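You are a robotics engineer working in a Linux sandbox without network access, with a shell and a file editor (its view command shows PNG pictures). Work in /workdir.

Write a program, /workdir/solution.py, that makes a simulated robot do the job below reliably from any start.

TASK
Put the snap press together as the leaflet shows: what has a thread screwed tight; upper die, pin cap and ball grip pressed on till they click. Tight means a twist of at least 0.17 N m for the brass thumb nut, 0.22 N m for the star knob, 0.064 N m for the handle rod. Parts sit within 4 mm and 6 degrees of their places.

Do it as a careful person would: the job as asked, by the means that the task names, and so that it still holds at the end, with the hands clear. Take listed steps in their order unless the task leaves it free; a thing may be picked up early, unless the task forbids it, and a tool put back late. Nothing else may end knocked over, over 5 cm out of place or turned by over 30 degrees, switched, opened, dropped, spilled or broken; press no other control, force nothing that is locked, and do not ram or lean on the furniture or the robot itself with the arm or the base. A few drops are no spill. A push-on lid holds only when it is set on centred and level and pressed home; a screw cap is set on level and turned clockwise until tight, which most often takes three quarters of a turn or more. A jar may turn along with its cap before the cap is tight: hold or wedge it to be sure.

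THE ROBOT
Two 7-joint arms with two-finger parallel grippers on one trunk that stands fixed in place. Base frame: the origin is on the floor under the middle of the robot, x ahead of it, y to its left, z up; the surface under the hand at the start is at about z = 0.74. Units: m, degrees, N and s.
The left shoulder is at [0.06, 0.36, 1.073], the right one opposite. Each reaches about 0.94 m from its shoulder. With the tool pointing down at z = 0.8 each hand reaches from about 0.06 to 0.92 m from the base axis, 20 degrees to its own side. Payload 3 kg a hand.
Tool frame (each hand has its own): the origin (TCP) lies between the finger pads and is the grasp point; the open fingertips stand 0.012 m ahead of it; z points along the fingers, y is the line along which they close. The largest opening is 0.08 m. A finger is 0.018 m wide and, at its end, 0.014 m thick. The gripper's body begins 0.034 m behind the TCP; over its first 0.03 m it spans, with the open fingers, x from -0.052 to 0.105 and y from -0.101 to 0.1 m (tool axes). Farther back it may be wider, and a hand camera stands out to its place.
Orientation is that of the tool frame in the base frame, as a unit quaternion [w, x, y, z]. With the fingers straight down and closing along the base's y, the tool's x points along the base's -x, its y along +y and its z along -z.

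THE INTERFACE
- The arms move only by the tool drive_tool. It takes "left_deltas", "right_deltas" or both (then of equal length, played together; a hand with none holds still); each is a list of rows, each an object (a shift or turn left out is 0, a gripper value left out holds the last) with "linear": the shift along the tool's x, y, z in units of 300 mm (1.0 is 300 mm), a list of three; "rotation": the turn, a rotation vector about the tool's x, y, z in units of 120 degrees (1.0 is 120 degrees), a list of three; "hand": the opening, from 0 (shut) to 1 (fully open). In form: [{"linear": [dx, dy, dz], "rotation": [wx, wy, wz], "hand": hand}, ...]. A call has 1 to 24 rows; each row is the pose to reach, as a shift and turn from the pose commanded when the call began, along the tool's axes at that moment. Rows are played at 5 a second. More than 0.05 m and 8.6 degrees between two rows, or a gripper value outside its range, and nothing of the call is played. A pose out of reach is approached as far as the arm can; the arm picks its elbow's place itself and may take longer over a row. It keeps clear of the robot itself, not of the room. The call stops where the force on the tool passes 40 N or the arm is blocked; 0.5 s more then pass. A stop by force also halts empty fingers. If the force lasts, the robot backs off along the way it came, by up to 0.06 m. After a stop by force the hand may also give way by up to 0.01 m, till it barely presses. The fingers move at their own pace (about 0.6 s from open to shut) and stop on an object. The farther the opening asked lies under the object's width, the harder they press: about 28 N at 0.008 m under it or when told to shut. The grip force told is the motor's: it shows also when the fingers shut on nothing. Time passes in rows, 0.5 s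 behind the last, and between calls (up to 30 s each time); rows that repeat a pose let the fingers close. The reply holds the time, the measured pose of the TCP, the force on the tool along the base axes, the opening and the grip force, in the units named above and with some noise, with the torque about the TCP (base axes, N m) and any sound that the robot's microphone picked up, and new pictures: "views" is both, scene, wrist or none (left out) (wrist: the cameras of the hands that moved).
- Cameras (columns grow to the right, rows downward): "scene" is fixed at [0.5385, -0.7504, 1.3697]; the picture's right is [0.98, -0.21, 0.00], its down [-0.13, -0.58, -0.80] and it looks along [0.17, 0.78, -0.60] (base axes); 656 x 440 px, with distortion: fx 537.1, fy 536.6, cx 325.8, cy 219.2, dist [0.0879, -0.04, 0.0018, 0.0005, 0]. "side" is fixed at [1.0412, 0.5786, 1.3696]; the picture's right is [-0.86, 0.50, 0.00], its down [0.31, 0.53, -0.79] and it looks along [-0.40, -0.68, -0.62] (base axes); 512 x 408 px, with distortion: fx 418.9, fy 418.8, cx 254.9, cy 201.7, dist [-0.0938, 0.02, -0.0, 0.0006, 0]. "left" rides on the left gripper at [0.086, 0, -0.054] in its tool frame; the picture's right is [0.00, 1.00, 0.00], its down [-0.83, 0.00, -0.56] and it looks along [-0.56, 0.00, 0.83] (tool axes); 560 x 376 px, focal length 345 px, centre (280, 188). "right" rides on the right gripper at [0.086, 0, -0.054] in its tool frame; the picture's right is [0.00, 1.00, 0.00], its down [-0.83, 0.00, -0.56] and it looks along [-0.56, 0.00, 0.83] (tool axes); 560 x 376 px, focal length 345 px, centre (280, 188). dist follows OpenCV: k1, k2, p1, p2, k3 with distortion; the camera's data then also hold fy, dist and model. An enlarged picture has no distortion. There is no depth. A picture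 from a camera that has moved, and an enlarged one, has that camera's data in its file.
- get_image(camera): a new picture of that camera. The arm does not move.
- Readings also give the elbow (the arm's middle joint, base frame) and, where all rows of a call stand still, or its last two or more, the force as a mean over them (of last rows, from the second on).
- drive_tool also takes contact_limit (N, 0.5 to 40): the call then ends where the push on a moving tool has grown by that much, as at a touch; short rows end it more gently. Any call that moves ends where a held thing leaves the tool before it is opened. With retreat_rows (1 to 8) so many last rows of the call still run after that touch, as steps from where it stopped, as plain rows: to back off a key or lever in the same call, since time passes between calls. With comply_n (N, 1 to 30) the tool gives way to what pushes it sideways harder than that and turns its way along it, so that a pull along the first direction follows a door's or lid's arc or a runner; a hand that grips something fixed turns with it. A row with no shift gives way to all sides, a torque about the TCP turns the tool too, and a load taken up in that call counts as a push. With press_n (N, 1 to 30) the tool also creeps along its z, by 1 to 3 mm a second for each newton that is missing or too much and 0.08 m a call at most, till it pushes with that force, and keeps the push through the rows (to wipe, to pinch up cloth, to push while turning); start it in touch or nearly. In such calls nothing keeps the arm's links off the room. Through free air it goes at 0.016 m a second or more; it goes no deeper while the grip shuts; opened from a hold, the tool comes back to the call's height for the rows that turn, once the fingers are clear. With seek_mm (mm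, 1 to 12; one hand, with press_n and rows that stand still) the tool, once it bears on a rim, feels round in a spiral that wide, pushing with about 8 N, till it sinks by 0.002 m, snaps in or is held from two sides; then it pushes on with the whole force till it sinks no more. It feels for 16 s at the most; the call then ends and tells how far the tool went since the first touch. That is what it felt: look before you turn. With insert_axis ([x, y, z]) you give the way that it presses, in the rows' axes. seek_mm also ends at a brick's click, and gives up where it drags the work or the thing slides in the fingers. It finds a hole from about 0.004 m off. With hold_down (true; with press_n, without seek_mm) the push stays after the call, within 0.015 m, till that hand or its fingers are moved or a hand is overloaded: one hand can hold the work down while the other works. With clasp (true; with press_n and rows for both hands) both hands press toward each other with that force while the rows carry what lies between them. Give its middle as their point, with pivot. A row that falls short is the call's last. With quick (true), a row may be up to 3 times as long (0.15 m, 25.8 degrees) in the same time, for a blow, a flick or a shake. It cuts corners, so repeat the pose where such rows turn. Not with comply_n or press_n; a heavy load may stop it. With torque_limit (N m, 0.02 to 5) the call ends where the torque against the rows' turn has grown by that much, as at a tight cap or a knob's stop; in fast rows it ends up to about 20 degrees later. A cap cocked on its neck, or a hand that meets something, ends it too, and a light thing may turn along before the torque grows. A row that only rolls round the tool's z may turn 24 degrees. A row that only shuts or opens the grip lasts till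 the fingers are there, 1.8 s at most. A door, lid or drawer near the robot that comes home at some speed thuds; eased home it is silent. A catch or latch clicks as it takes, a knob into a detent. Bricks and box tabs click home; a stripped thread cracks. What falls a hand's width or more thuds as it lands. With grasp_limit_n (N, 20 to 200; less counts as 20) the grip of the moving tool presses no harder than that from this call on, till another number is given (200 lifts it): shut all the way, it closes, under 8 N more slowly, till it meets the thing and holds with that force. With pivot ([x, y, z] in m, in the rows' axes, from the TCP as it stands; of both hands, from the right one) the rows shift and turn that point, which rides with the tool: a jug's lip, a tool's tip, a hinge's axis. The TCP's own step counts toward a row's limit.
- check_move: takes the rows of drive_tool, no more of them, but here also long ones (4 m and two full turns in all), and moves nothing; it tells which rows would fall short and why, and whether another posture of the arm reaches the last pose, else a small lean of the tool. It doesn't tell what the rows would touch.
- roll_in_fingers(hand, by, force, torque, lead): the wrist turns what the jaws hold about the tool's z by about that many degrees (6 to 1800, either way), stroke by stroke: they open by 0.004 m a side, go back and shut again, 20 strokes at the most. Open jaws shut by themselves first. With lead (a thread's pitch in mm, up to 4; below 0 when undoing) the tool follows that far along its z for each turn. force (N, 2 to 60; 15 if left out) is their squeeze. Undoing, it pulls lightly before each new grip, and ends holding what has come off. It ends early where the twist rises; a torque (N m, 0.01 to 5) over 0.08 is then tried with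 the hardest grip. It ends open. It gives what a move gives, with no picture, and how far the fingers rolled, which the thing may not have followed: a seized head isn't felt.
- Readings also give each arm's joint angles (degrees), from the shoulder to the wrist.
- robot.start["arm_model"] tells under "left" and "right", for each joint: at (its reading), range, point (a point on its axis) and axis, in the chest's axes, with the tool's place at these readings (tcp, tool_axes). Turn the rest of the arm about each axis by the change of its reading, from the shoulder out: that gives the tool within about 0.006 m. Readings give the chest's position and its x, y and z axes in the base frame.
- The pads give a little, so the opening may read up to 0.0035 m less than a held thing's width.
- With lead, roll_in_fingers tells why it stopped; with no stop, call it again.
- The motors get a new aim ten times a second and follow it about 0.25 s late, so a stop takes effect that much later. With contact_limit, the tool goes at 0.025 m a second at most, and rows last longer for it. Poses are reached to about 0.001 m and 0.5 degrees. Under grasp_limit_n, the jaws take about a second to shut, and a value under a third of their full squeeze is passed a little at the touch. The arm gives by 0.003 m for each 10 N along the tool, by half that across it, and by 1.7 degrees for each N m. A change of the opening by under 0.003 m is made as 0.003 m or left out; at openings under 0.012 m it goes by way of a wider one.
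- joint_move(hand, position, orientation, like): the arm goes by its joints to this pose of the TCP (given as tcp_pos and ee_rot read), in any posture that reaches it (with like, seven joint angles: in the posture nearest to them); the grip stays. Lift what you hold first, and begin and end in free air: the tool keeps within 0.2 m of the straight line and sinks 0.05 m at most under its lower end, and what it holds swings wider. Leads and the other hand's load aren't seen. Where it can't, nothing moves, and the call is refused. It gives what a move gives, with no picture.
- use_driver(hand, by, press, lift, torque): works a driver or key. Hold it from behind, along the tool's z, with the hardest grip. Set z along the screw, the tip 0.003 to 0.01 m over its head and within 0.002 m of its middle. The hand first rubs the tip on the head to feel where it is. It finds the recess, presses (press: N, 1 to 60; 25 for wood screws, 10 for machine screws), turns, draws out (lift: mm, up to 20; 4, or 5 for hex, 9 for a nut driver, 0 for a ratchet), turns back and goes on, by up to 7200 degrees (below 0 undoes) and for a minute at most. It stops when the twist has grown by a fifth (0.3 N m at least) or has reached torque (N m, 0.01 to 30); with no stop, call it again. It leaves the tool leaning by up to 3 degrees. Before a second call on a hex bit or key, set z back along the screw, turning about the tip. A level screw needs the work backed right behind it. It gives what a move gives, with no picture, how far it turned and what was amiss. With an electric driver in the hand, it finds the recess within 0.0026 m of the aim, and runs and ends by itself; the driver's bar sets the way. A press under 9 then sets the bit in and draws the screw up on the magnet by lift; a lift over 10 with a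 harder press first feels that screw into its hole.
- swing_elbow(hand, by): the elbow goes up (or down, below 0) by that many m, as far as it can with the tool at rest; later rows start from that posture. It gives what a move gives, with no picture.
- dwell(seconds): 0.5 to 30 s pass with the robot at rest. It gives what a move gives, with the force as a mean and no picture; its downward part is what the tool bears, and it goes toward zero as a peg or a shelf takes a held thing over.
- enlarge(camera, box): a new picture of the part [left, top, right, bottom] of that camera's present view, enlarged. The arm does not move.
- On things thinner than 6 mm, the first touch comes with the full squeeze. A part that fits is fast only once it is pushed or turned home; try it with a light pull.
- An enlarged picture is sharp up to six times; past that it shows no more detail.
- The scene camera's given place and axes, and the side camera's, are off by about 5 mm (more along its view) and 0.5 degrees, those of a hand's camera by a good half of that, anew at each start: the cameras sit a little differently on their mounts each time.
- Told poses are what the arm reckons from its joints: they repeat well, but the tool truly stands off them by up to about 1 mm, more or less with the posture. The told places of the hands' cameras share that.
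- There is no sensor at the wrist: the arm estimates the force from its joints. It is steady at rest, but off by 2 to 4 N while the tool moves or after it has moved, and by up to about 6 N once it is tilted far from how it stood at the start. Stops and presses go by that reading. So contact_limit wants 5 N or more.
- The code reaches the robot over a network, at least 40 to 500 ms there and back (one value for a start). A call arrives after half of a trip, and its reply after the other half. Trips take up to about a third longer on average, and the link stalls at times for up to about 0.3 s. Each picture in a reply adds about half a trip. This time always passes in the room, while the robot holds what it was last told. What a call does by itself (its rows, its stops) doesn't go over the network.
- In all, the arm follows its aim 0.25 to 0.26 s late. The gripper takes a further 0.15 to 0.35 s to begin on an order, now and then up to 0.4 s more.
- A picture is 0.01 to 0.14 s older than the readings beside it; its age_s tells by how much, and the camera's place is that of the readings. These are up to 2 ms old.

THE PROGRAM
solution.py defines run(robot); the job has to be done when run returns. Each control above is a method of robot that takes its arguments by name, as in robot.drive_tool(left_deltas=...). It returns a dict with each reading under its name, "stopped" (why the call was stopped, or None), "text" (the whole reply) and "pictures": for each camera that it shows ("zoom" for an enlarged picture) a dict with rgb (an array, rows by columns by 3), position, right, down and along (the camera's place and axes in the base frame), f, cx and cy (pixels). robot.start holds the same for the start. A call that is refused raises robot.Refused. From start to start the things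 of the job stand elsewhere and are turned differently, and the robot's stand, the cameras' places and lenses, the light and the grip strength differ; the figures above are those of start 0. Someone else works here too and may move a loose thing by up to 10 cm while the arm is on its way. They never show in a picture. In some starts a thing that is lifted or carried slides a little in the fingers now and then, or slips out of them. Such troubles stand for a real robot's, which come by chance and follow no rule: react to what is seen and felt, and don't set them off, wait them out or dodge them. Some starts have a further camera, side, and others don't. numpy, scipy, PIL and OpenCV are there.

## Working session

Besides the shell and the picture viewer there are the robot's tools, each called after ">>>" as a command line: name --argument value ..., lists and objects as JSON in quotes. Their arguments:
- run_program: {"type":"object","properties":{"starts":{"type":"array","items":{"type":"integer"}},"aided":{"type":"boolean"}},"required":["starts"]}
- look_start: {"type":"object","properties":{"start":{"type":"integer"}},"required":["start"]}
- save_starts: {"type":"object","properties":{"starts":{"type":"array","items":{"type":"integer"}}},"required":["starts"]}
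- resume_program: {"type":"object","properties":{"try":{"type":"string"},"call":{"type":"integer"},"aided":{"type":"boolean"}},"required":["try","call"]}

Start 0 reads:
time_s: 0.0
left_tcp_pos: [0.5889, 0.2736, 1.0054]
left_ee_rot: [0.0, 0.0, 1.0, 0.0]
left_force: [0.0, 0.0, 0.0]
left_wrist_torque: [0.0, 0.0, 0.0]
left_gripper_width: 0.08
left_grasp_force: 0.0
left_joint angles: [5.7, 2.3, 3.6, 126.0, -0.2, 51.7, 9.4]
left_elbow: [0.154, 0.3449, 1.385]
right_tcp_pos: [0.5739, -0.2222, 1.0577]
right_ee_rot: [0.0, 0.0, 1.0, 0.0]
right_force: [0.0, 0.0, 0.0]
right_wrist_torque: [0.0, 0.0, 0.0]
right_gripper_width: 0.08
right_grasp_force: 0.0
right_joint angles: [8.7, -1.9, 6.2, 122.8, 0.2, 59.1, 14.9]
right_elbow: [0.129, -0.34, 1.392]
chest position: [-0.0001, 0.0001, 1.0728]
chest axes: [[1.0, 0.0, 0.0], [0.0, 1.0, 0.0], [0.0, 0.0, 1.0]]
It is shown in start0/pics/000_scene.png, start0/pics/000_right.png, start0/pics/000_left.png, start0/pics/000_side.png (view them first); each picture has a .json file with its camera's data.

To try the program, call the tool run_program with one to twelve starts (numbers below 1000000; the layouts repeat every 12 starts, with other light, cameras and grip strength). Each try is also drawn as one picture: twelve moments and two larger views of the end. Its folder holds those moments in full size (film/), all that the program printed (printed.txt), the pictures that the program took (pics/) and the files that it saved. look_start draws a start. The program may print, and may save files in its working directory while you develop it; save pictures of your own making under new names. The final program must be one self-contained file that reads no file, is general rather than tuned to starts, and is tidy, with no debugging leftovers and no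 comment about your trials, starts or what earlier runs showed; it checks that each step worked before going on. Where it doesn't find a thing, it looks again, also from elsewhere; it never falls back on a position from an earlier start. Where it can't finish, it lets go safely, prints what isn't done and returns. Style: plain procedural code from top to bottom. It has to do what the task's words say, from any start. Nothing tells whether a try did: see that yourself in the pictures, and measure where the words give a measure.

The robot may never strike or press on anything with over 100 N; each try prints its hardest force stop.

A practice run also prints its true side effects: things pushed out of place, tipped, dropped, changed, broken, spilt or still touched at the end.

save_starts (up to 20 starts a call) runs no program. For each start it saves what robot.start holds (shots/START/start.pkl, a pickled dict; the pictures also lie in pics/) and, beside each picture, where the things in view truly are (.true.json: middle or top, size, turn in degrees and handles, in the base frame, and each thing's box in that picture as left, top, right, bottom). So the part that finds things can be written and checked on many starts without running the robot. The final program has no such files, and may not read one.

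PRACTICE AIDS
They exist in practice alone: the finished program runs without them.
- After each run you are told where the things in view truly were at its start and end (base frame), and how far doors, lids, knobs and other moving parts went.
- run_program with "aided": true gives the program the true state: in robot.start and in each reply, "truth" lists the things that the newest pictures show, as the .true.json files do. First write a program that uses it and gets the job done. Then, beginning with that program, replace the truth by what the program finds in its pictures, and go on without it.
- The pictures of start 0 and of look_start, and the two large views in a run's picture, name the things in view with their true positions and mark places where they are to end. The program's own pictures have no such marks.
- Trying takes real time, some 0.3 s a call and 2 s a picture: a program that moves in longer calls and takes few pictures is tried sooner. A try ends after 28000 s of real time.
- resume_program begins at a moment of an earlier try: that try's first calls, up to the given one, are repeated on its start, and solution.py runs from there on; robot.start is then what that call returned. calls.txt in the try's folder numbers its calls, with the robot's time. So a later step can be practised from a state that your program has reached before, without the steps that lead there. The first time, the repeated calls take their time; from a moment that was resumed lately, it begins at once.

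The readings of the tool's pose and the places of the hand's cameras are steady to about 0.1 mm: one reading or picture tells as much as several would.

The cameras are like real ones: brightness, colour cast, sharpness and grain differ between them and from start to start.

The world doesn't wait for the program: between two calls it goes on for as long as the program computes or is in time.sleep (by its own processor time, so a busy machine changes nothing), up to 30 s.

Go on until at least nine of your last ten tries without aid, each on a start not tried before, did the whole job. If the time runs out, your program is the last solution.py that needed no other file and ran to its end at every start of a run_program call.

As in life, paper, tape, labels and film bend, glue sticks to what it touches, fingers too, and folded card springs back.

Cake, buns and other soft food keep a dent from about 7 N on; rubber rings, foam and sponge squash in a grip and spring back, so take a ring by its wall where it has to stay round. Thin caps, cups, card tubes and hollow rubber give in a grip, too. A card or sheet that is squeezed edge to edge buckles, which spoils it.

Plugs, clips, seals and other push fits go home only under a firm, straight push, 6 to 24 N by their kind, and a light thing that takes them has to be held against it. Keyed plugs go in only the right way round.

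```bash
cd /workdir; ls -laR . | head -60; cat start0/pics/*.json | head -150; nproc; free -g
```

```text
.:
total 16
drwxr-xr-x  4 agent agent 4096 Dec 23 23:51 .
drwxr-xr-x 22 root  root  4096 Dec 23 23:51 ..
drwxr-xr-x  2 agent agent 4096 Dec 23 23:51 pics
drwxr-xr-x  3 agent agent 4096 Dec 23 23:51 start0

./pics:
total 8
drwxr-xr-x 2 agent agent 4096 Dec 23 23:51 .
drwxr-xr-x 4 agent agent 4096 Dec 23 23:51 ..

./start0:
total 12
drwxr-xr-x 3 agent agent 4096 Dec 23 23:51 .
drwxr-xr-x 4 agent agent 4096 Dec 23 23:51 ..
drwxr-xr-x 2 agent agent 4096 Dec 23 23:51 pics

./start0/pics:
total 1248
drwxr-xr-x 2 agent agent   4096 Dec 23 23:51 .
drwxr-xr-x 3 agent agent   4096 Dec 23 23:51 ..
-rw-r--r-- 1 agent agent    196 Jan  1  1970 000_left.json
-rw-r--r-- 1 agent agent 233425 Jan  1  1970 000_left.png
-rw-r--r-- 1 agent agent    198 Jan  1  1970 000_right.json
-rw-r--r-- 1 agent agent 284726 Jan  1  1970 000_right.png
-rw-r--r-- 1 agent agent    274 Jan  1  1970 000_scene.json
-rw-r--r-- 1 agent agent 404833 Jan  1  1970 000_scene.png
-rw-r--r-- 1 agent agent    271 Jan  1  1970 000_side.json
-rw-r--r-- 1 agent agent 327421 Jan  1  1970 000_side.png
{"position": [0.5025, 0.275, 1.0597], "right": [0.0005, 1.0, -0.0004], "down": [0.8268, -0.0002, 0.5625], "along": [0.5625, -0.0007, -0.8268], "f": 345.2, "cx": 280.0, "cy": 188.0, "age_s": 0.042}{"position": [0.4861, -0.2233, 1.1118], "right": [-0.0004, 1.0, -0.0007], "down": [0.8271, 0.0007, 0.5619], "along": [0.5619, -0.0004, -0.8271], "f": 345.2, "cx": 280.0, "cy": 188.0, "age_s": 0.045}{"position": [0.5385, -0.7504, 1.3697], "right": [0.9769, -0.2136, 0.0], "down": [-0.1275, -0.5832, -0.8023], "along": [0.1713, 0.7837, -0.597], "f": 537.1, "cx": 325.8, "cy": 219.2, "fy": 536.6, "dist": [0.0879, -0.04, 0.0018, 0.0005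, 0], "model": "radial", "age_s": 0.099}{"position": [1.0412, 0.5786, 1.3696], "right": [-0.8642, 0.5032, 0.0], "down": [0.3103, 0.533, -0.7872], "along": [-0.3961, -0.6803, -0.6168], "f": 418.9, "cx": 254.9, "cy": 201.7, "fy": 418.8, "dist": [-0.0938, 0.02, -0.0, 0.0006, 0], "model": "radial", "age_s": 0.083}2
               total        used        free      shared  buff/cache   available
Mem:               3           0           3           0           0           3
Swap:              0           0           0
```

View /workdir/start0/pics/000_scene.png

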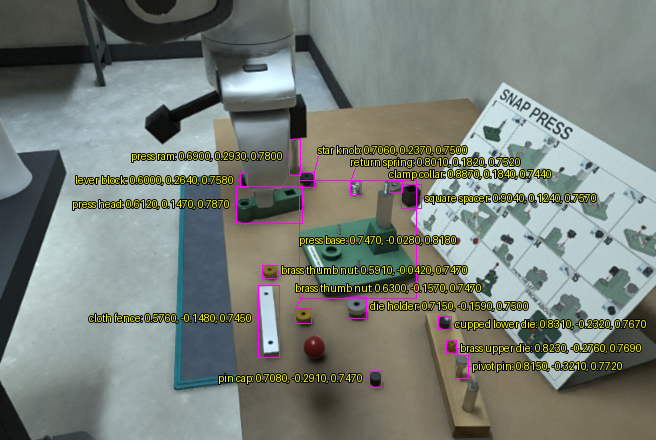

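View /workdir/start0/pics/000_right.png

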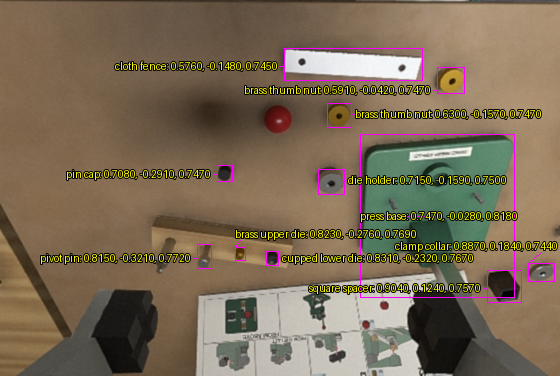

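View /workdir/start0/pics/000_left.png

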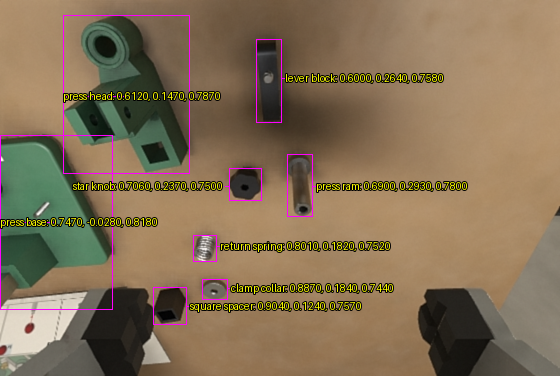

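View /workdir/start0/pics/000_side.png

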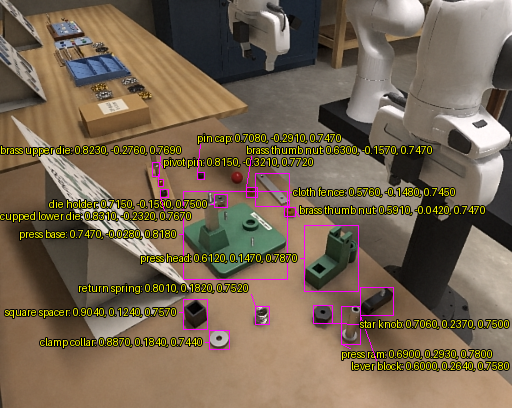

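>>> save_starts --starts '[0,1,2,3,4,5,6,7,8,9,10,11,12,13,14,15,16,17,18,19]'

```text
shots/0: start.pkl, pics/000_scene.true.json, pics/000_right.true.json, pics/000_left.true.json, pics/000_side.true.json
shots/1: start.pkl, pics/000_scene.true.json, pics/000_right.true.json, pics/000_left.true.json, pics/000_side.true.json
shots/2: start.pkl, pics/000_scene.true.json, pics/000_right.true.json, pics/000_left.true.json, pics/000_side.true.json
shots/3: start.pkl, pics/000_scene.true.json, pics/000_right.true.json, pics/000_left.true.json, pics/000_side.true.json
shots/4: start.pkl, pics/000_scene.true.json, pics/000_right.true.json, pics/000_left.true.json, pics/000_side.true.json
shots/5: start.pkl, pics/000_scene.true.json, pics/000_right.true.json, pics/000_left.true.json, pics/000_side.true.json
shots/6: start.pkl, pics/000_scene.true.json, pics/000_right.true.json, pics/000_left.true.json, pics/000_side.true.json
shots/7: start.pkl, pics/000_scene.true.json, pics/000_right.true.json, pics/000_left.true.json, pics/000_side.true.json
shots/8: start.pkl, pics/000_scene.true.json, pics/000_right.true.json, pics/000_left.true.json, pics/000_side.true.json
shots/9: start.pkl, pics/000_scene.true.json, pics/000_right.true.json, pics/000_left.true.json, pics/000_side.true.json
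shots/10: start.pkl, pics/000_scene.true.json, pics/000_right.true.json, pics/000_left.true.json, pics/000_side.true.json
shots/11: start.pkl, pics/000_scene.true.json, pics/000_right.true.json, pics/000_left.true.json, pics/000_side.true.json
shots/12: start.pkl, pics/000_scene.true.json, pics/000_right.true.json, pics/000_left.true.json, pics/000_side.true.json
shots/13: start.pkl, pics/000_scene.true.json, pics/000_right.true.json, pics/000_left.true.json, pics/000_side.true.json
shots/14: start.pkl, pics/000_scene.true.json, pics/000_right.true.json, pics/000_left.true.json, pics/000_side.true.json
shots/15: start.pkl, pics/000_scene.true.json, pics/000_right.true.json, pics/000_left.true.json, pics/000_side.true.json
shots/16: start.pkl, pics/000_scene.true.json, pics/000_right.true.json, pics/000_left.true.json, pics/000_side.true.json
shots/17: start.pkl, pics/000_scene.true.json, pics/000_right.true.json, pics/000_left.true.json, pics/000_side.true.json
shots/18: start.pkl, pics/000_scene.true.json, pics/000_right.true.json, pics/000_left.true.json, pics/000_side.true.json
shots/19: start.pkl, pics/000_scene.true.json, pics/000_right.true.json, pics/000_left.true.json, pics/000_side.true.json
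```

>>> look_start --start 1

```text
time_s: 0.0
left_tcp_pos: [0.5875, 0.2899, 1.0899]
left_ee_rot: [0.0, 0.0, 1.0, 0.0]
left_force: [0.0, 0.0, 0.0]
left_wrist_torque: [0.0, 0.0, 0.0]
left_gripper_width: 0.08
left_grasp_force: 0.0
left_joint angles: [4.7, -3.5, 2.8, 119.8, 0.2, 63.7, 7.4]
left_elbow: [0.1231, 0.3509, 1.393]
right_tcp_pos: [0.6257, -0.262, 1.0936]
right_ee_rot: [0.0, -0.001, 1.0, 0.0]
right_force: [0.0, 0.0, 0.0]
right_wrist_torque: [0.0, 0.0, 0.0]
right_gripper_width: 0.08
right_grasp_force: 0.1
right_joint angles: [5.1, 3.6, 4.8, 110.7, -0.3, 65.7, 10.0]
right_elbow: [0.161, -0.3439, 1.383]
chest position: [-0.0001, 0.0001, 1.0731]
chest axes: [[1.0, 0.0, 0.0], [0.0, 1.0, 0.0], [0.0, 0.0, 1.0]]
pictures: runs/002_start1/pics/000_scene.png, runs/002_start1/pics/000_right.png, runs/002_start1/pics/000_left.png, runs/002_start1/pics/000_side.png
```

```bash
cd /workdir; ls -R shots/0; cat shots/0/pics/000_scene.true.json; echo; python3 -c "
import pickle
s=pickle.load(open('shots/0/start.pkl','rb'))
for k,v in s.items():
    if k=='pictures':
        for c,p in v.items(): print(c,{a:(b if a!='rgb' else b.shape) for a,b in p.items()})
    else: print(k,v)
"; python3 -c "import sys,cv2,scipy,numpy;print(sys.version,cv2.__version__,scipy.__version__,numpy.__version__)"; pip list 2>/dev/null
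```

```text
shots/0:
pics
start.pkl

shots/0/pics:
000_left.json
000_left.png
000_left.true.json
000_right.json
000_right.png
000_right.true.json
000_scene.json
000_scene.png
000_scene.true.json
000_side.json
000_side.png
000_side.true.json
{"time_s": 0.0, "things": [{"name": "press base", "centre": [0.747, -0.028, 0.818], "size": [0.166, 0.166, 0.156], "yaw": -84.0, "tilt": 0, "foot_top_z": [0.74, 0.896], "box": [299, 180, 416, 298]}, {"name": "die holder", "centre": [0.715, -0.159, 0.75], "size": [0.03, 0.03, 0.021], "yaw": -109.0, "tilt": 0, "foot_top_z": [0.74, 0.761], "box": [347, 297, 366, 318]}, {"name": "cupped lower die", "centre": [0.831, -0.232, 0.767], "size": [0.017, 0.017, 0.021], "yaw": -100.0, "tilt": 0, "foot_top_z": [0.757, 0.778], "box": [438, 316, 451, 329]}, {"name": "cloth fence", "centre": [0.576, -0.148, 0.745], "size": [0.14, 0.022, 0.01], "yaw": -93.0, "tilt": 0, "foot_top_z": [0.74, 0.75], "box": [258, 285, 279, 357]}, {"name": "square spacer", "centre": [0.904, 0.124, 0.757], "size": [0.028, 0.028, 0.035], "yaw": -77.0, "tilt": 0, "foot_top_z": [0.74, 0.775], "box": [401, 184, 421, 208]}, {"name": "press head", "centre": [0.612, 0.147, 0.787], "size": [0.036, 0.131, 0.095], "yaw": -77.0, "tilt": 0, "foot_top_z": [0.74, 0.835], "box": [236, 186, 302, 223]}, {"name": "clamp collar", "centre": [0.887, 0.184, 0.744], "size": [0.033, 0.033, 0.008], "yaw": -87.0, "tilt": 0, "foot_top_z": [0.74, 0.748], "box": [389, 181, 402, 192]}, {"name": "return spring", "centre": [0.801, 0.182, 0.752], "size": [0.024, 0.024, 0.025], "yaw": -82.0, "tilt": 0, "foot_top_z": [0.74, 0.765], "box": [350, 181, 361, 195]}, {"name": "press ram", "centre": [0.69, 0.293, 0.78], "size": [0.025, 0.025, 0.08], "yaw": -87.0, "tilt": 0, "foot_top_z": [0.74, 0.82], "box": [289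, 139, 300, 175]}, {"name": "lever block", "centre": [0.6, 0.264, 0.758], "size": [0.016, 0.067, 0.036], "yaw": -86.0, "tilt": 0, "foot_top_z": [0.74, 0.776], "box": [240, 173, 247, 187]}, {"name": "pivot pin", "centre": [0.815, -0.321, 0.772], "size": [0.016, 0.016, 0.056], "yaw": -100.0, "tilt": 180, "foot_top_z": [0.744, 0.8], "box": [455, 355, 468, 378]}, {"name": "brass thumb nut", "centre": [0.591, -0.042, 0.747], "size": [0.025, 0.025, 0.014], "yaw": -92.0, "tilt": 0, "foot_top_z": [0.74, 0.754], "box": [262, 265, 277, 278]}, {"name": "brass thumb nut", "centre": [0.63, -0.157, 0.747], "size": [0.025, 0.025, 0.014], "yaw": -89.0, "tilt": 0, "foot_top_z": [0.74, 0.754], "box": [295, 308, 311, 323]}, {"name": "star knob", "centre": [0.706, 0.237, 0.75], "size": [0.034, 0.034, 0.021], "yaw": -72.0, "tilt": 0, "foot_top_z": [0.74, 0.761], "box": [299, 172, 314, 187]}, {"name": "brass upper die", "centre": [0.823, -0.276, 0.769], "size": [0.013, 0.013, 0.026], "yaw": -100.0, "tilt": 0, "foot_top_z": [0.756, 0.782], "box": [446, 340, 456, 353]}, {"name": "pin cap", "centre": [0.708, -0.291, 0.747], "size": [0.016, 0.016, 0.014], "yaw": -110.0, "tilt": 0, "foot_top_z": [0.74, 0.754], "box": [369, 371, 381, 387]}]}
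stopped None
text time_s: 0.0
left_tcp_pos: [0.5889, 0.2736, 1.0054]
left_ee_rot: [0.0, 0.0, 1.0, 0.0]
left_force: [0.0, 0.0, 0.0]
left_wrist_torque: [0.0, 0.0, 0.0]
left_gripper_width: 0.08
left_grasp_force: 0.0
left_joint angles: [5.7, 2.3, 3.6, 126.0, -0.2, 51.7, 9.4]
left_elbow: [0.154, 0.3449, 1.385]
right_tcp_pos: [0.5739, -0.2222, 1.0577]
right_ee_rot: [0.0, 0.0, 1.0, 0.0]
right_force: [0.0, 0.0, 0.0]
right_wrist_torque: [0.0, 0.0, 0.0]
right_gripper_width: 0.08
right_grasp_force: 0.0
right_joint angles: [8.7, -1.9, 6.2, 122.8, 0.2, 59.1, 14.9]
right_elbow: [0.129, -0.34, 1.392]
chest position: [-0.0001, 0.0001, 1.0728]
chest axes: [[1.0, 0.0, 0.0], [0.0, 1.0, 0.0], [0.0, 0.0, 1.0]]
time_s 0.0
left_tcp_pos [0.5889, 0.2736, 1.0054]
left_ee_rot [0.0, 0.0, 1.0, 0.0]
left_force [0.0, 0.0, 0.0]
left_wrist_torque [0.0, 0.0, 0.0]
left_gripper_width 0.08
left_grasp_force 0.0
left_joint angles [5.7, 2.3, 3.6, 126.0, -0.2, 51.7, 9.4]
left_elbow [0.154, 0.3449, 1.385]
right_tcp_pos [0.5739, -0.2222, 1.0577]
right_ee_rot [0.0, 0.0, 1.0, 0.0]
right_force [0.0, 0.0, 0.0]
right_wrist_torque [0.0, 0.0, 0.0]
right_gripper_width 0.08
right_grasp_force 0.0
right_joint angles [8.7, -1.9, 6.2, 122.8, 0.2, 59.1, 14.9]
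right_elbow [0.129, -0.34, 1.392]
chest position [-0.0001, 0.0001, 1.0728]
chest axes [[1.0, 0.0, 0.0], [0.0, 1.0, 0.0], [0.0, 0.0, 1.0]]
scene {'position': array([ 0.5385, -0.7504,  1.3697]), 'right': array([ 0.9769, -0.2136,  0.    ]), 'down': array([-0.1275, -0.5832, -0.8023]), 'along': array([ 0.1713,  0.7837, -0.597 ]), 'f': 537.1, 'cx': 325.8, 'cy': 219.2, 'fy': 536.6, 'dist': array([ 0.0879, -0.04  ,  0.0018,  0.0005,  0.    ]), 'model': 'radial', 'age_s': 0.099, 'rgb': (440, 656, 3)}
right {'position': array([ 0.4861, -0.2233,  1.1118]), 'right': array([-4.e-04,  1.e+00, -7.e-04]), 'down': array([8.271e-01, 7.000e-04, 5.619e-01]), 'along': array([ 5.619e-01, -4.000e-04, -8.271e-01]), 'f': 345.2, 'cx': 280.0, 'cy': 188.0, 'age_s': 0.045, 'rgb': (376, 560, 3)}
left {'position': array([0.5025, 0.275 , 1.0597]), 'right': array([ 5.e-04,  1.e+00, -4.e-04]), 'down': array([ 8.268e-01, -2.000e-04,  5.625e-01]), 'along': array([ 5.625e-01, -7.000e-04, -8.268e-01]), 'f': 345.2, 'cx': 280.0, 'cy': 188.0, 'age_s': 0.042, 'rgb': (376, 560, 3)}
side {'position': array([1.0412, 0.5786, 1.3696]), 'right': array([-0.8642,  0.5032,  0.    ]), 'down': array([ 0.3103,  0.533 , -0.7872]), 'along': array([-0.3961, -0.6803, -0.6168]), 'f': 418.9, 'cx': 254.9, 'cy': 201.7, 'fy': 418.8, 'dist': array([-0.0938,  0.02  , -0.    ,  0.0006,  0.    ]), 'model': 'radial', 'age_s': 0.083, 'rgb': (408, 512, 3)}
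arm_model {'left': {'at': [5.71, 2.3, 3.58, 125.98, -0.2, 51.7, 9.38], 'range': [[-164.0, 164.0], [-99.0, 99.0], [-164.0, 164.0], [6.0, 174.0], [-164.0, 164.0], [-33.0, 179.0], [-209.0, 119.0]], 'point': [[0.06, 0.36, 0.0], [0.06, 0.36, 0.0], [0.0726, 0.3587, 0.3157], [0.154, 0.3454, 0.3124], [0.5018, 0.288, 0.1394], [0.5018, 0.288, 0.1394], [0.5887, 0.2737, 0.0324]], 'axis': [[0.0, 0.0, -1.0], [0.0996, 0.995, 0.0], [-0.0399, 0.004, -0.9992], [0.1615, 0.9869, -0.0025], [-0.7745, 0.1283, 0.6194], [0.1636, 0.9865, 0.0002], [-0.0006, -0.0002, 1.0]], 'slides': [False, False, False, False, False, False, False], 'tcp': [0.5888, 0.2737, -0.0676], 'tool_axes': [[-1.0, 0.0007, -0.0006], [0.0007, 1.0, 0.0002], [0.0006, 0.0002, -1.0]]}, 'right': {'at': [8.73, -1.88, 6.25, 122.82, 0.2, 59.07, 14.87], 'range': [[-164.0, 164.0], [-99.0, 99.0], [-164.0, 164.0], [6.0, 174.0], [-164.0, 164.0], [-33.0, 179.0], [-209.0, 119.0]], 'point': [[0.06, -0.36, 0.0], [0.06, -0.36, 0.0], [0.0497, -0.3616, 0.3158], [0.1294, -0.3403, 0.3185], [0.4887, -0.2447, 0.1918], [0.4887, -0.2447, 0.1918], [0.5737, -0.2222, 0.0848]], 'axis': [[0.0, 0.0, 1.0], [-0.1517, 0.9884, 0.0], [-0.0325, -0.005, 0.9995], [-0.2583, 0.9661, -0.0036], [0.8291, 0.2198, -0.5142], [-0.2565, 0.9665, -0.0006], [0.0, -0.0006, -1.0]], 'slides': [False, False, False, False, False, False, False], 'tcp': [0.5737, -0.2222, -0.0152], 'tool_axes': [[-1.0, 0.0001, 0.0], [0.0001, 1.0, -0.0006], [0.0, -0.0006, -1.0]]}}
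3.13.15 (main, Aug  5 2026, 12:25:43) [GCC 15.3.0] 4.12.0 1.16.1 2.3.5
```

View /workdir/runs/002_start1/pics/000_scene.png

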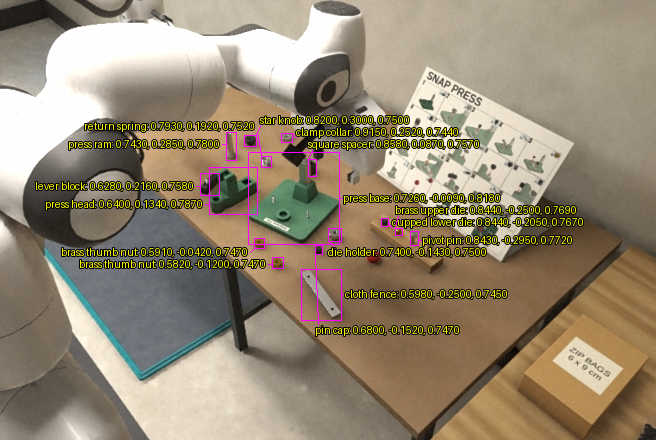

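```bash
cd /workdir; mkdir -p dev; cat > dev/base0.py <<'E'
import pickle
import numpy as np, cv2
from scipy.spatial.transform import Rotation as Rot
np.set_printoptions(precision=4, suppress=True, linewidth=160)
S={}
DOWN=np.diag([-1.,1,-1])
def q2R(q): return Rot.from_quat([q[1],q[2],q[3],q[0]]).as_matrix()
def Rz(d): return Rot.from_euler('z',d,degrees=True).as_matrix()
def Ry(d): return Rot.from_euler('y',d,degrees=True).as_matrix()
def Rx(d): return Rot.from_euler('x',d,degrees=True).as_matrix()
def pose(h): return np.array(S['r'][h+'_tcp_pos']), q2R(S['r'][h+'_ee_rot'])
def move(h,p,R,hand=None,**kw):
    for it in range(10):
        p0,R0=pose(h)
        d=R0.T@(np.array(p)-p0); w=Rot.from_matrix(R0.T@R).as_rotvec(degrees=True)
        n=int(max(1,np.ceil(np.linalg.norm(d)/0.04),np.ceil(np.linalg.norm(w)/8)))
        rows=[dict(linear=list(d*i/n/0.3),rotation=list(w*i/n/120)) for i in range(1,min(n,24)+1)]
        if hand is not None:
            for r in rows: r['hand']=hand
        S['r']=S['robot'].drive_tool(**{h+'_deltas':rows},**kw)
        if n<=24 or S['r']['stopped']: break
    return S['r']
def save(name,pic):
    cv2.imwrite(name+'.png',pic['rgb'][:,:,::-1]); pickle.dump(pic,open(name+'.pkl','wb'))
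E
cat dev/base0.py > solution.py; cat >> solution.py <<'E'
def run(robot):
    S['robot']=robot; S['r']=robot.start
    print(robot.start.get('truth'))
    r=move('right',[0.80,-0.12,1.08],Rz(-10)@Ry(-15)@DOWN,views='wrist')
    print(r['text']); print(r.keys()); print(r.get('truth'))
    save('leaf_full',r['pictures']['right'])
    r=robot.enlarge(camera='right',box=[140,20,420,208])
    print(r['text']); print(r.keys()); p=r['pictures']['zoom']; print({k:(v if k!='rgb' else v.shape) for k,v in p.items()})
    save('leaf_z',p)
E
```

```text
(no output)
```

>>> run_program --starts '[0]' --aided true

```text
start 0: the program ran to its end; ended at 3 s after 2 calls; force stops 0; side effects: none; picture: runs/003_start0/film.png
truly, at the start (base frame, m): press base middle [0.747, -0.028, 0.818], turned -84.0 degrees; die holder middle [0.715, -0.159, 0.75], turned -109.0 degrees; cupped lower die middle [0.831, -0.232, 0.767], turned -100.0 degrees; cloth fence middle [0.576, -0.148, 0.745], turned -93.0 degrees; square spacer middle [0.904, 0.124, 0.757], turned -77.0 degrees; press head middle [0.612, 0.147, 0.787], turned -77.0 degrees; clamp collar middle [0.887, 0.184, 0.744], turned -87.0 degrees; return spring middle [0.801, 0.182, 0.752], turned -82.0 degrees; press ram middle [0.69, 0.293, 0.78], turned -87.0 degrees; lever block middle [0.6, 0.264, 0.758], turned -86.0 degrees; pivot pin middle [0.815, -0.321, 0.772], turned -100.0 degrees; brass thumb nut middle [0.591, -0.042, 0.747], turned -92.0 degrees; brass thumb nut middle [0.63, -0.157, 0.747], turned -89.0 degrees; star knob middle [0.706, 0.237, 0.75], turned -72.0 degrees; brass upper die middle [0.823, -0.276, 0.769], turned -100.0 degrees; pin cap middle [0.708, -0.291, 0.747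], turned -110.0 degrees
truly, at the end (base frame, m): press base middle [0.747, -0.028, 0.818], turned -84.0 degrees; die holder middle [0.715, -0.159, 0.75], turned -109.0 degrees; cupped lower die middle [0.831, -0.232, 0.767], turned -100.0 degrees; cloth fence middle [0.576, -0.148, 0.745], turned -93.0 degrees; square spacer middle [0.904, 0.124, 0.757], turned -77.0 degrees; press head middle [0.612, 0.147, 0.787], turned -77.0 degrees; clamp collar middle [0.887, 0.184, 0.744], turned -87.0 degrees; return spring middle [0.801, 0.182, 0.752], turned -82.0 degrees; press ram middle [0.69, 0.293, 0.78], turned -87.0 degrees; lever block middle [0.6, 0.264, 0.758], turned -86.0 degrees; pivot pin middle [0.815, -0.321, 0.772], turned -100.0 degrees; brass thumb nut middle [0.591, -0.042, 0.747], turned -92.0 degrees; brass thumb nut middle [0.63, -0.157, 0.747], turned -89.0 degrees; star knob middle [0.706, 0.237, 0.75], turned -72.0 degrees; brass upper die middle [0.823, -0.276, 0.769], turned -100.0 degrees; pin cap middle [0.708, -0.291, 0.747], turned -110.0 degrees
 [0.03, 0.03, 0.021], 'yaw': -109.0, 'tilt': 0, 'foot_top_z': [0.74, 0.761]}, {'name': 'cupped lower die', 'centre': [0.831, -0.232, 0.767], 'size': [0.017, 0.017, 0.021], 'yaw': -100.0, 'tilt': 0, 'foot_top_z': [0.757, 0.778]}, {'name': 'cloth fence', 'centre': [0.576, -0.148, 0.745], 'size': [0.14, 0.022, 0.01], 'yaw': -93.0, 'tilt': 0, 'foot_top_z': [0.74, 0.75]}, {'name': 'square spacer', 'centre': [0.904, 0.124, 0.757], 'size': [0.028, 0.028, 0.035], 'yaw': -77.0, 'tilt': 0, 'foot_top_z': [0.74, 0.775]}, {'name': 'press head', 'centre': [0.612, 0.147, 0.787], 'size': [0.036, 0.131, 0.095], 'yaw': -77.0, 'tilt': 0, 'foot_top_z': [0.74, 0.835]}, {'name': 'clamp collar', 'centre': [0.887, 0.184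, 0.744], 'size': [0.033, 0.033, 0.008], 'yaw': -87.0, 'tilt': 0, 'foot_top_z': [0.74, 0.748]}, {'name': 'return spring', 'centre': [0.801, 0.182, 0.752], 'size': [0.024, 0.024, 0.025], 'yaw': -82.0, 'tilt': 0, 'foot_top_z': [0.74, 0.765]}, {'name': 'press ram', 'centre': [0.69, 0.293, 0.78], 'size': [0.025, 0.025, 0.08], 'yaw': -87.0, 'tilt': 0, 'foot_top_z': [0.74, 0.82]}, {'name': 'lever block', 'centre': [0.6, 0.264, 0.758], 'size': [0.016, 0.067, 0.036], 'yaw': -86.0, 'tilt': 0, 'foot_top_z': [0.74, 0.776]}, {'name': 'pivot pin', 'centre': [0.815, -0.321, 0.772], 'size': [0.016, 0.016, 0.056], 'yaw': -100.0, 'tilt': 180, 'foot_top_z': [0.744, 0.8]}, {'name': 'brass thumb nut', 'centre': [0.591, -0.042, 0.747], 'size': [0.025, 0.025, 0.014], 'yaw': -92.0, 'tilt': 0, 'foot_top_z': [0.74, 0.754]}, {'name': 'brass thumb nut', 'centre': [0.63, -0.157, 0.747], 'size': [0.025, 0.025, 0.014], 'yaw': -89.0, 'tilt': 0, 'foot_top_z': [0.74, 0.754]}, {'name': 'star knob', 'centre': [0.706, 0.237, 0.75], 'size': [0.034, 0.034, 0.021], 'yaw': -72.0, 'tilt': 0, 'foot_top_z': [0.74, 0.761]}, {'name': 'brass upper die', 'centre': [0.823, -0.276, 0.769], 'size': [0.013, 0.013, 0.026], 'yaw': -100.0, 'tilt': 0, 'foot_top_z': [0.756, 0.782]}, {'name': 'pin cap', 'centre': [0.708, -0.291, 0.747], 'size': [0.016, 0.016, 0.014], 'yaw': -110.0, 'tilt': 0, 'foot_top_z': [0.74, 0.754]}]
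2.00 times; it has an f, cx and cy of its own
dict_keys(['stopped', 'text', '2.00 times; it has an f, cx and cy of its own', 'truth', 'pictures'])
{'position': array([ 0.7032, -0.1048,  1.1102]), 'right': array([ 0.1739,  0.9847, -0.0021]), 'down': array([ 0.6457, -0.1124,  0.7552]), 'along': array([ 0.7435, -0.1327, -0.6554]), 'f': 690.5, 'cx': 280.0, 'cy': 336.0, 'age_s': 0.025, 'rgb': (376, 560, 3)}
```

```bash
cd /workdir; ls -R runs/003_start0 | head -50; cut -c1-400 runs/003_start0/printed.txt; cat runs/003_start0/calls.txt; ls
```

```text
runs/003_start0:
calls.txt
film
film.png
leaf_full.pkl
leaf_full.png
leaf_z.pkl
leaf_z.png
pics
printed.txt
solution.py

runs/003_start0/film:
00_0s.png
01_0s.png
02_0s.png
03_0s.png
04_0s.png
05_0s.png
06_3s.png
07_3s.png
08_3s.png
09_3s.png
10_3s.png
11_3s.png

runs/003_start0/pics:
000_left.json
000_left.png
000_right.json
000_right.png
000_scene.json
000_scene.png
000_side.json
000_side.png
001_right.json
001_right.png
002_zoom.json
002_zoom.png
[{'name': 'press base', 'centre': [0.747, -0.028, 0.818], 'size': [0.166, 0.166, 0.156], 'yaw': -84.0, 'tilt': 0, 'foot_top_z': [0.74, 0.896]}, {'name': 'die holder', 'centre': [0.715, -0.159, 0.75], 'size': [0.03, 0.03, 0.021], 'yaw': -109.0, 'tilt': 0, 'foot_top_z': [0.74, 0.761]}, {'name': 'cupped lower die', 'centre': [0.831, -0.232, 0.767], 'size': [0.017, 0.017, 0.021], 'yaw': -100.0, 'tilt'
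time_s: 2.8
left_tcp_pos: [0.5888, 0.2735, 1.0054]
left_ee_rot: [0.0, 0.0, 1.0, 0.0]
left_force: [0.6, 1.0, -0.1]
left_wrist_torque: [0.05, 0.2, 0.02]
left_gripper_width: 0.08
left_grasp_force: 0.1
left_joint angles: [5.7, 2.3, 3.6, 126.0, -0.2, 51.7, 9.4]
left_elbow: [0.154, 0.3449, 1.385]
right_tcp_pos: [0.8, -0.1206, 1.0802]
right_ee_rot: [0.129, 0.087, 0.988, -0.012]
right_force: [-1.2, -1.7, 0.1]
right_wrist_torque: [0.3, -0.23, 0.17]
right_gripper_width: 0.08
right_grasp_force: 0.1
right_joint angles: [16.3, 36.3, 4.6, 68.4, -11.4, 62.9, 33.8]
right_elbow: [0.3011, -0.282, 1.2791]
right joints allow a turn about the tool's z of: [90.0, -250.0]
chest position: [-0.0002, 0.0001, 1.0728]
chest axes: [[1.0, 0.0, 0.0001], [0.0, 1.0, 0.0], [-0.0001, 0.0, 1.0]]
dict_keys(['stopped', 'text', 'time_s', 'left_tcp_pos', 'left_ee_rot', 'left_force', 'left_wrist_torque', 'left_gripper_width', 'left_grasp_force', 'left_joint angles', 'left_elbow', 'right_tcp_pos', 'right_ee_rot', 'right_force', 'right_wrist_torque', 'right_gripper_width', 'right_grasp_force', 'right_joint angles', 'right_elbow', "right joints allow a turn about the tool's z of", 'chest position
[{'name': 'press base', 'centre': [0.747, -0.028, 0.818], 'size': [0.166, 0.166, 0.156], 'yaw': -84.0, 'tilt': 0, 'foot_top_z': [0.74, 0.896]}, {'name': 'die holder', 'centre': [0.715, -0.159, 0.75], 'size': [0.03, 0.03, 0.021], 'yaw': -109.0, 'tilt': 0, 'foot_top_z': [0.74, 0.761]}, {'name': 'cupped lower die', 'centre': [0.831, -0.232, 0.767], 'size': [0.017, 0.017, 0.021], 'yaw': -100.0, 'tilt'
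2.00 times; it has an f, cx and cy of its own
dict_keys(['stopped', 'text', '2.00 times; it has an f, cx and cy of its own', 'truth', 'pictures'])
{'position': array([ 0.7032, -0.1048,  1.1102]), 'right': array([ 0.1739,  0.9847, -0.0021]), 'down': array([ 0.6457, -0.1124,  0.7552]), 'along': array([ 0.7435, -0.1327, -0.6554]), 'f': 690.5, 'cx': 280.0, 'cy': 336.0, 'age_s': 0.025, 'rgb': (376, 560, 3)}
1 2.8 s drive_tool
2 2.9 s enlarge
dev
pics
runs
shots
solution.py
start0
tab.py
```

View /workdir/runs/003_start0/film.png

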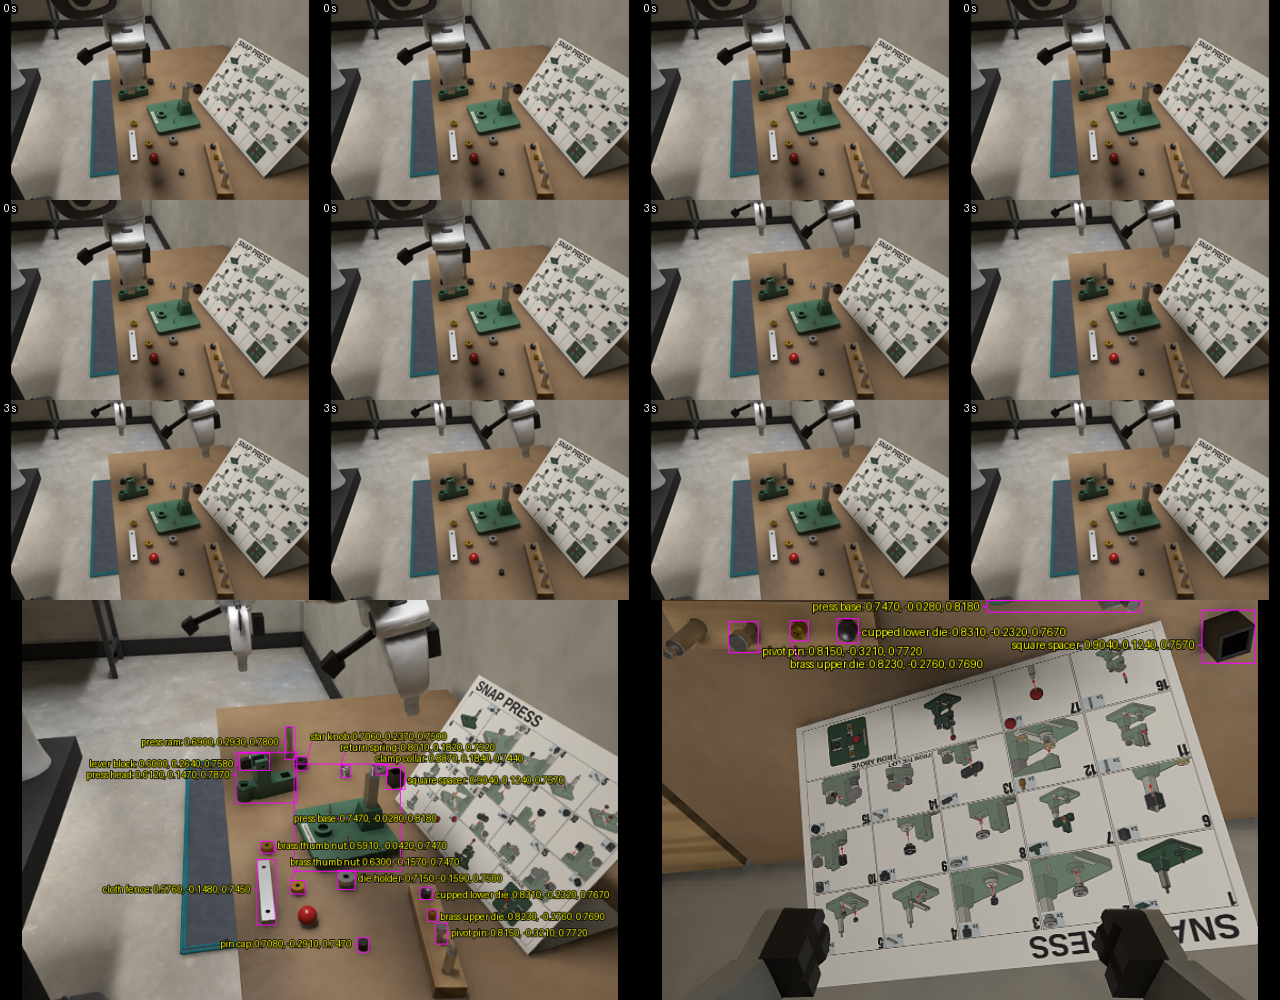

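```bash
cd /workdir; cat dev/base0.py > solution.py; cat >> solution.py <<'E'
def run(robot):
    S['robot']=robot; S['r']=robot.start
    r=move('right',[0.80,-0.12,1.08],Rz(-10)@Ry(-15)@DOWN,views='wrist')
    save('leaf_full',r['pictures']['right'])
    k=0
    for y in range(15,320,60):
        for x in range(115,560,88):
            x=min(x,560-94)
            r=robot.enlarge(camera='right',box=[x,y,x+94,y+63])
            save('leaf_%02d'%k,r['pictures']['zoom']); k+=1
E
```

```text
(no output)
```

>>> run_program --starts '[0]' --aided true

```text
start 0: the program crashed; ended at 8 s after 32 calls; force stops 0; side effects: none; picture: runs/004_start0/film.png
truly, at the start (base frame, m): press base middle [0.747, -0.028, 0.818], turned -84.0 degrees; die holder middle [0.715, -0.159, 0.75], turned -109.0 degrees; cupped lower die middle [0.831, -0.232, 0.767], turned -100.0 degrees; cloth fence middle [0.576, -0.148, 0.745], turned -93.0 degrees; square spacer middle [0.904, 0.124, 0.757], turned -77.0 degrees; press head middle [0.612, 0.147, 0.787], turned -77.0 degrees; clamp collar middle [0.887, 0.184, 0.744], turned -87.0 degrees; return spring middle [0.801, 0.182, 0.752], turned -82.0 degrees; press ram middle [0.69, 0.293, 0.78], turned -87.0 degrees; lever block middle [0.6, 0.264, 0.758], turned -86.0 degrees; pivot pin middle [0.815, -0.321, 0.772], turned -100.0 degrees; brass thumb nut middle [0.591, -0.042, 0.747], turned -92.0 degrees; brass thumb nut middle [0.63, -0.157, 0.747], turned -89.0 degrees; star knob middle [0.706, 0.237, 0.75], turned -72.0 degrees; brass upper die middle [0.823, -0.276, 0.769], turned -100.0 degrees; pin cap middle [0.708, -0.291, 0.747], turned -110.0 degrees
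truly, at the end (base frame, m): press base middle [0.747, -0.028, 0.818], turned -84.0 degrees; die holder middle [0.715, -0.159, 0.75], turned -109.0 degrees; cupped lower die middle [0.831, -0.232, 0.767], turned -100.0 degrees; cloth fence middle [0.576, -0.148, 0.745], turned -93.0 degrees; square spacer middle [0.904, 0.124, 0.757], turned -77.0 degrees; press head middle [0.612, 0.147, 0.787], turned -77.0 degrees; clamp collar middle [0.887, 0.184, 0.744], turned -87.0 degrees; return spring middle [0.801, 0.182, 0.752], turned -82.0 degrees; press ram middle [0.69, 0.293, 0.78], turned -87.0 degrees; lever block middle [0.6, 0.264, 0.758], turned -86.0 degrees; pivot pin middle [0.815, -0.321, 0.772], turned -100.0 degrees; brass thumb nut middle [0.591, -0.042, 0.747], turned -92.0 degrees; brass thumb nut middle [0.63, -0.157, 0.747], turned -89.0 degrees; star knob middle [0.706, 0.237, 0.75], turned -72.0 degrees; brass upper die middle [0.823, -0.276, 0.769], turned -100.0 degrees; pin cap middle [0.708, -0.291, 0.747], turned -110.0 degrees
Traceback (most recent call last):
  File "solution.py", line 33, in run
    r=robot.enlarge(camera='right',box=[x,y,x+94,y+63])
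Refused: 378 is not a number from 0 to 376
```

```bash
cd /workdir; cat > dev/stitch.py <<'E'
import pickle,glob,cv2,numpy as np
d='runs/004_start0/'
full=pickle.load(open(d+'leaf_full.pkl','rb'))
# corners in full picture: TL, TR, BR, BL of leaflet as read
s=560/596
pts=np.float32([[(1270-662)*s,(945-600)*s],[(808-662)*s,(988-600)*s],[(797-662)*s,(728-600)*s],[(1160-662)*s,(621-600)*s]])
W,H=2500,1950
Hm=cv2.getPerspectiveTransform(pts,np.float32([[0,0],[W,0],[W,H],[0,H]]))
out=np.zeros((H,W,3));ww=np.zeros((H,W))
for f in sorted(glob.glob(d+'leaf_[0-9]*.pkl')):
    p=pickle.load(open(f,'rb'))
    k=full['f']/p['f']
    A=np.array([[k,0,full['cx']-k*p['cx']],[0,k,full['cy']-k*p['cy']],[0,0,1]])
    im=p['rgb'].astype(np.float32); im*=220/np.percentile(im,90)
    out+=cv2.warpPerspective(im,Hm@A,(W,H)); ww+=cv2.warpPerspective(np.ones(im.shape[:2],np.float32),Hm@A,(W,H))
out=(out/np.maximum(ww,1e-3)[...,None]).clip(0,255).astype(np.uint8)[:,:,::-1]
cv2.imwrite('pics/leaflet.png',out)
cv2.imwrite('pics/leaflet_s.png',cv2.resize(out,None,fx=.7,fy=.7,interpolation=cv2.INTER_AREA))
E
python3 dev/stitch.py
```

```text
(no output)
```

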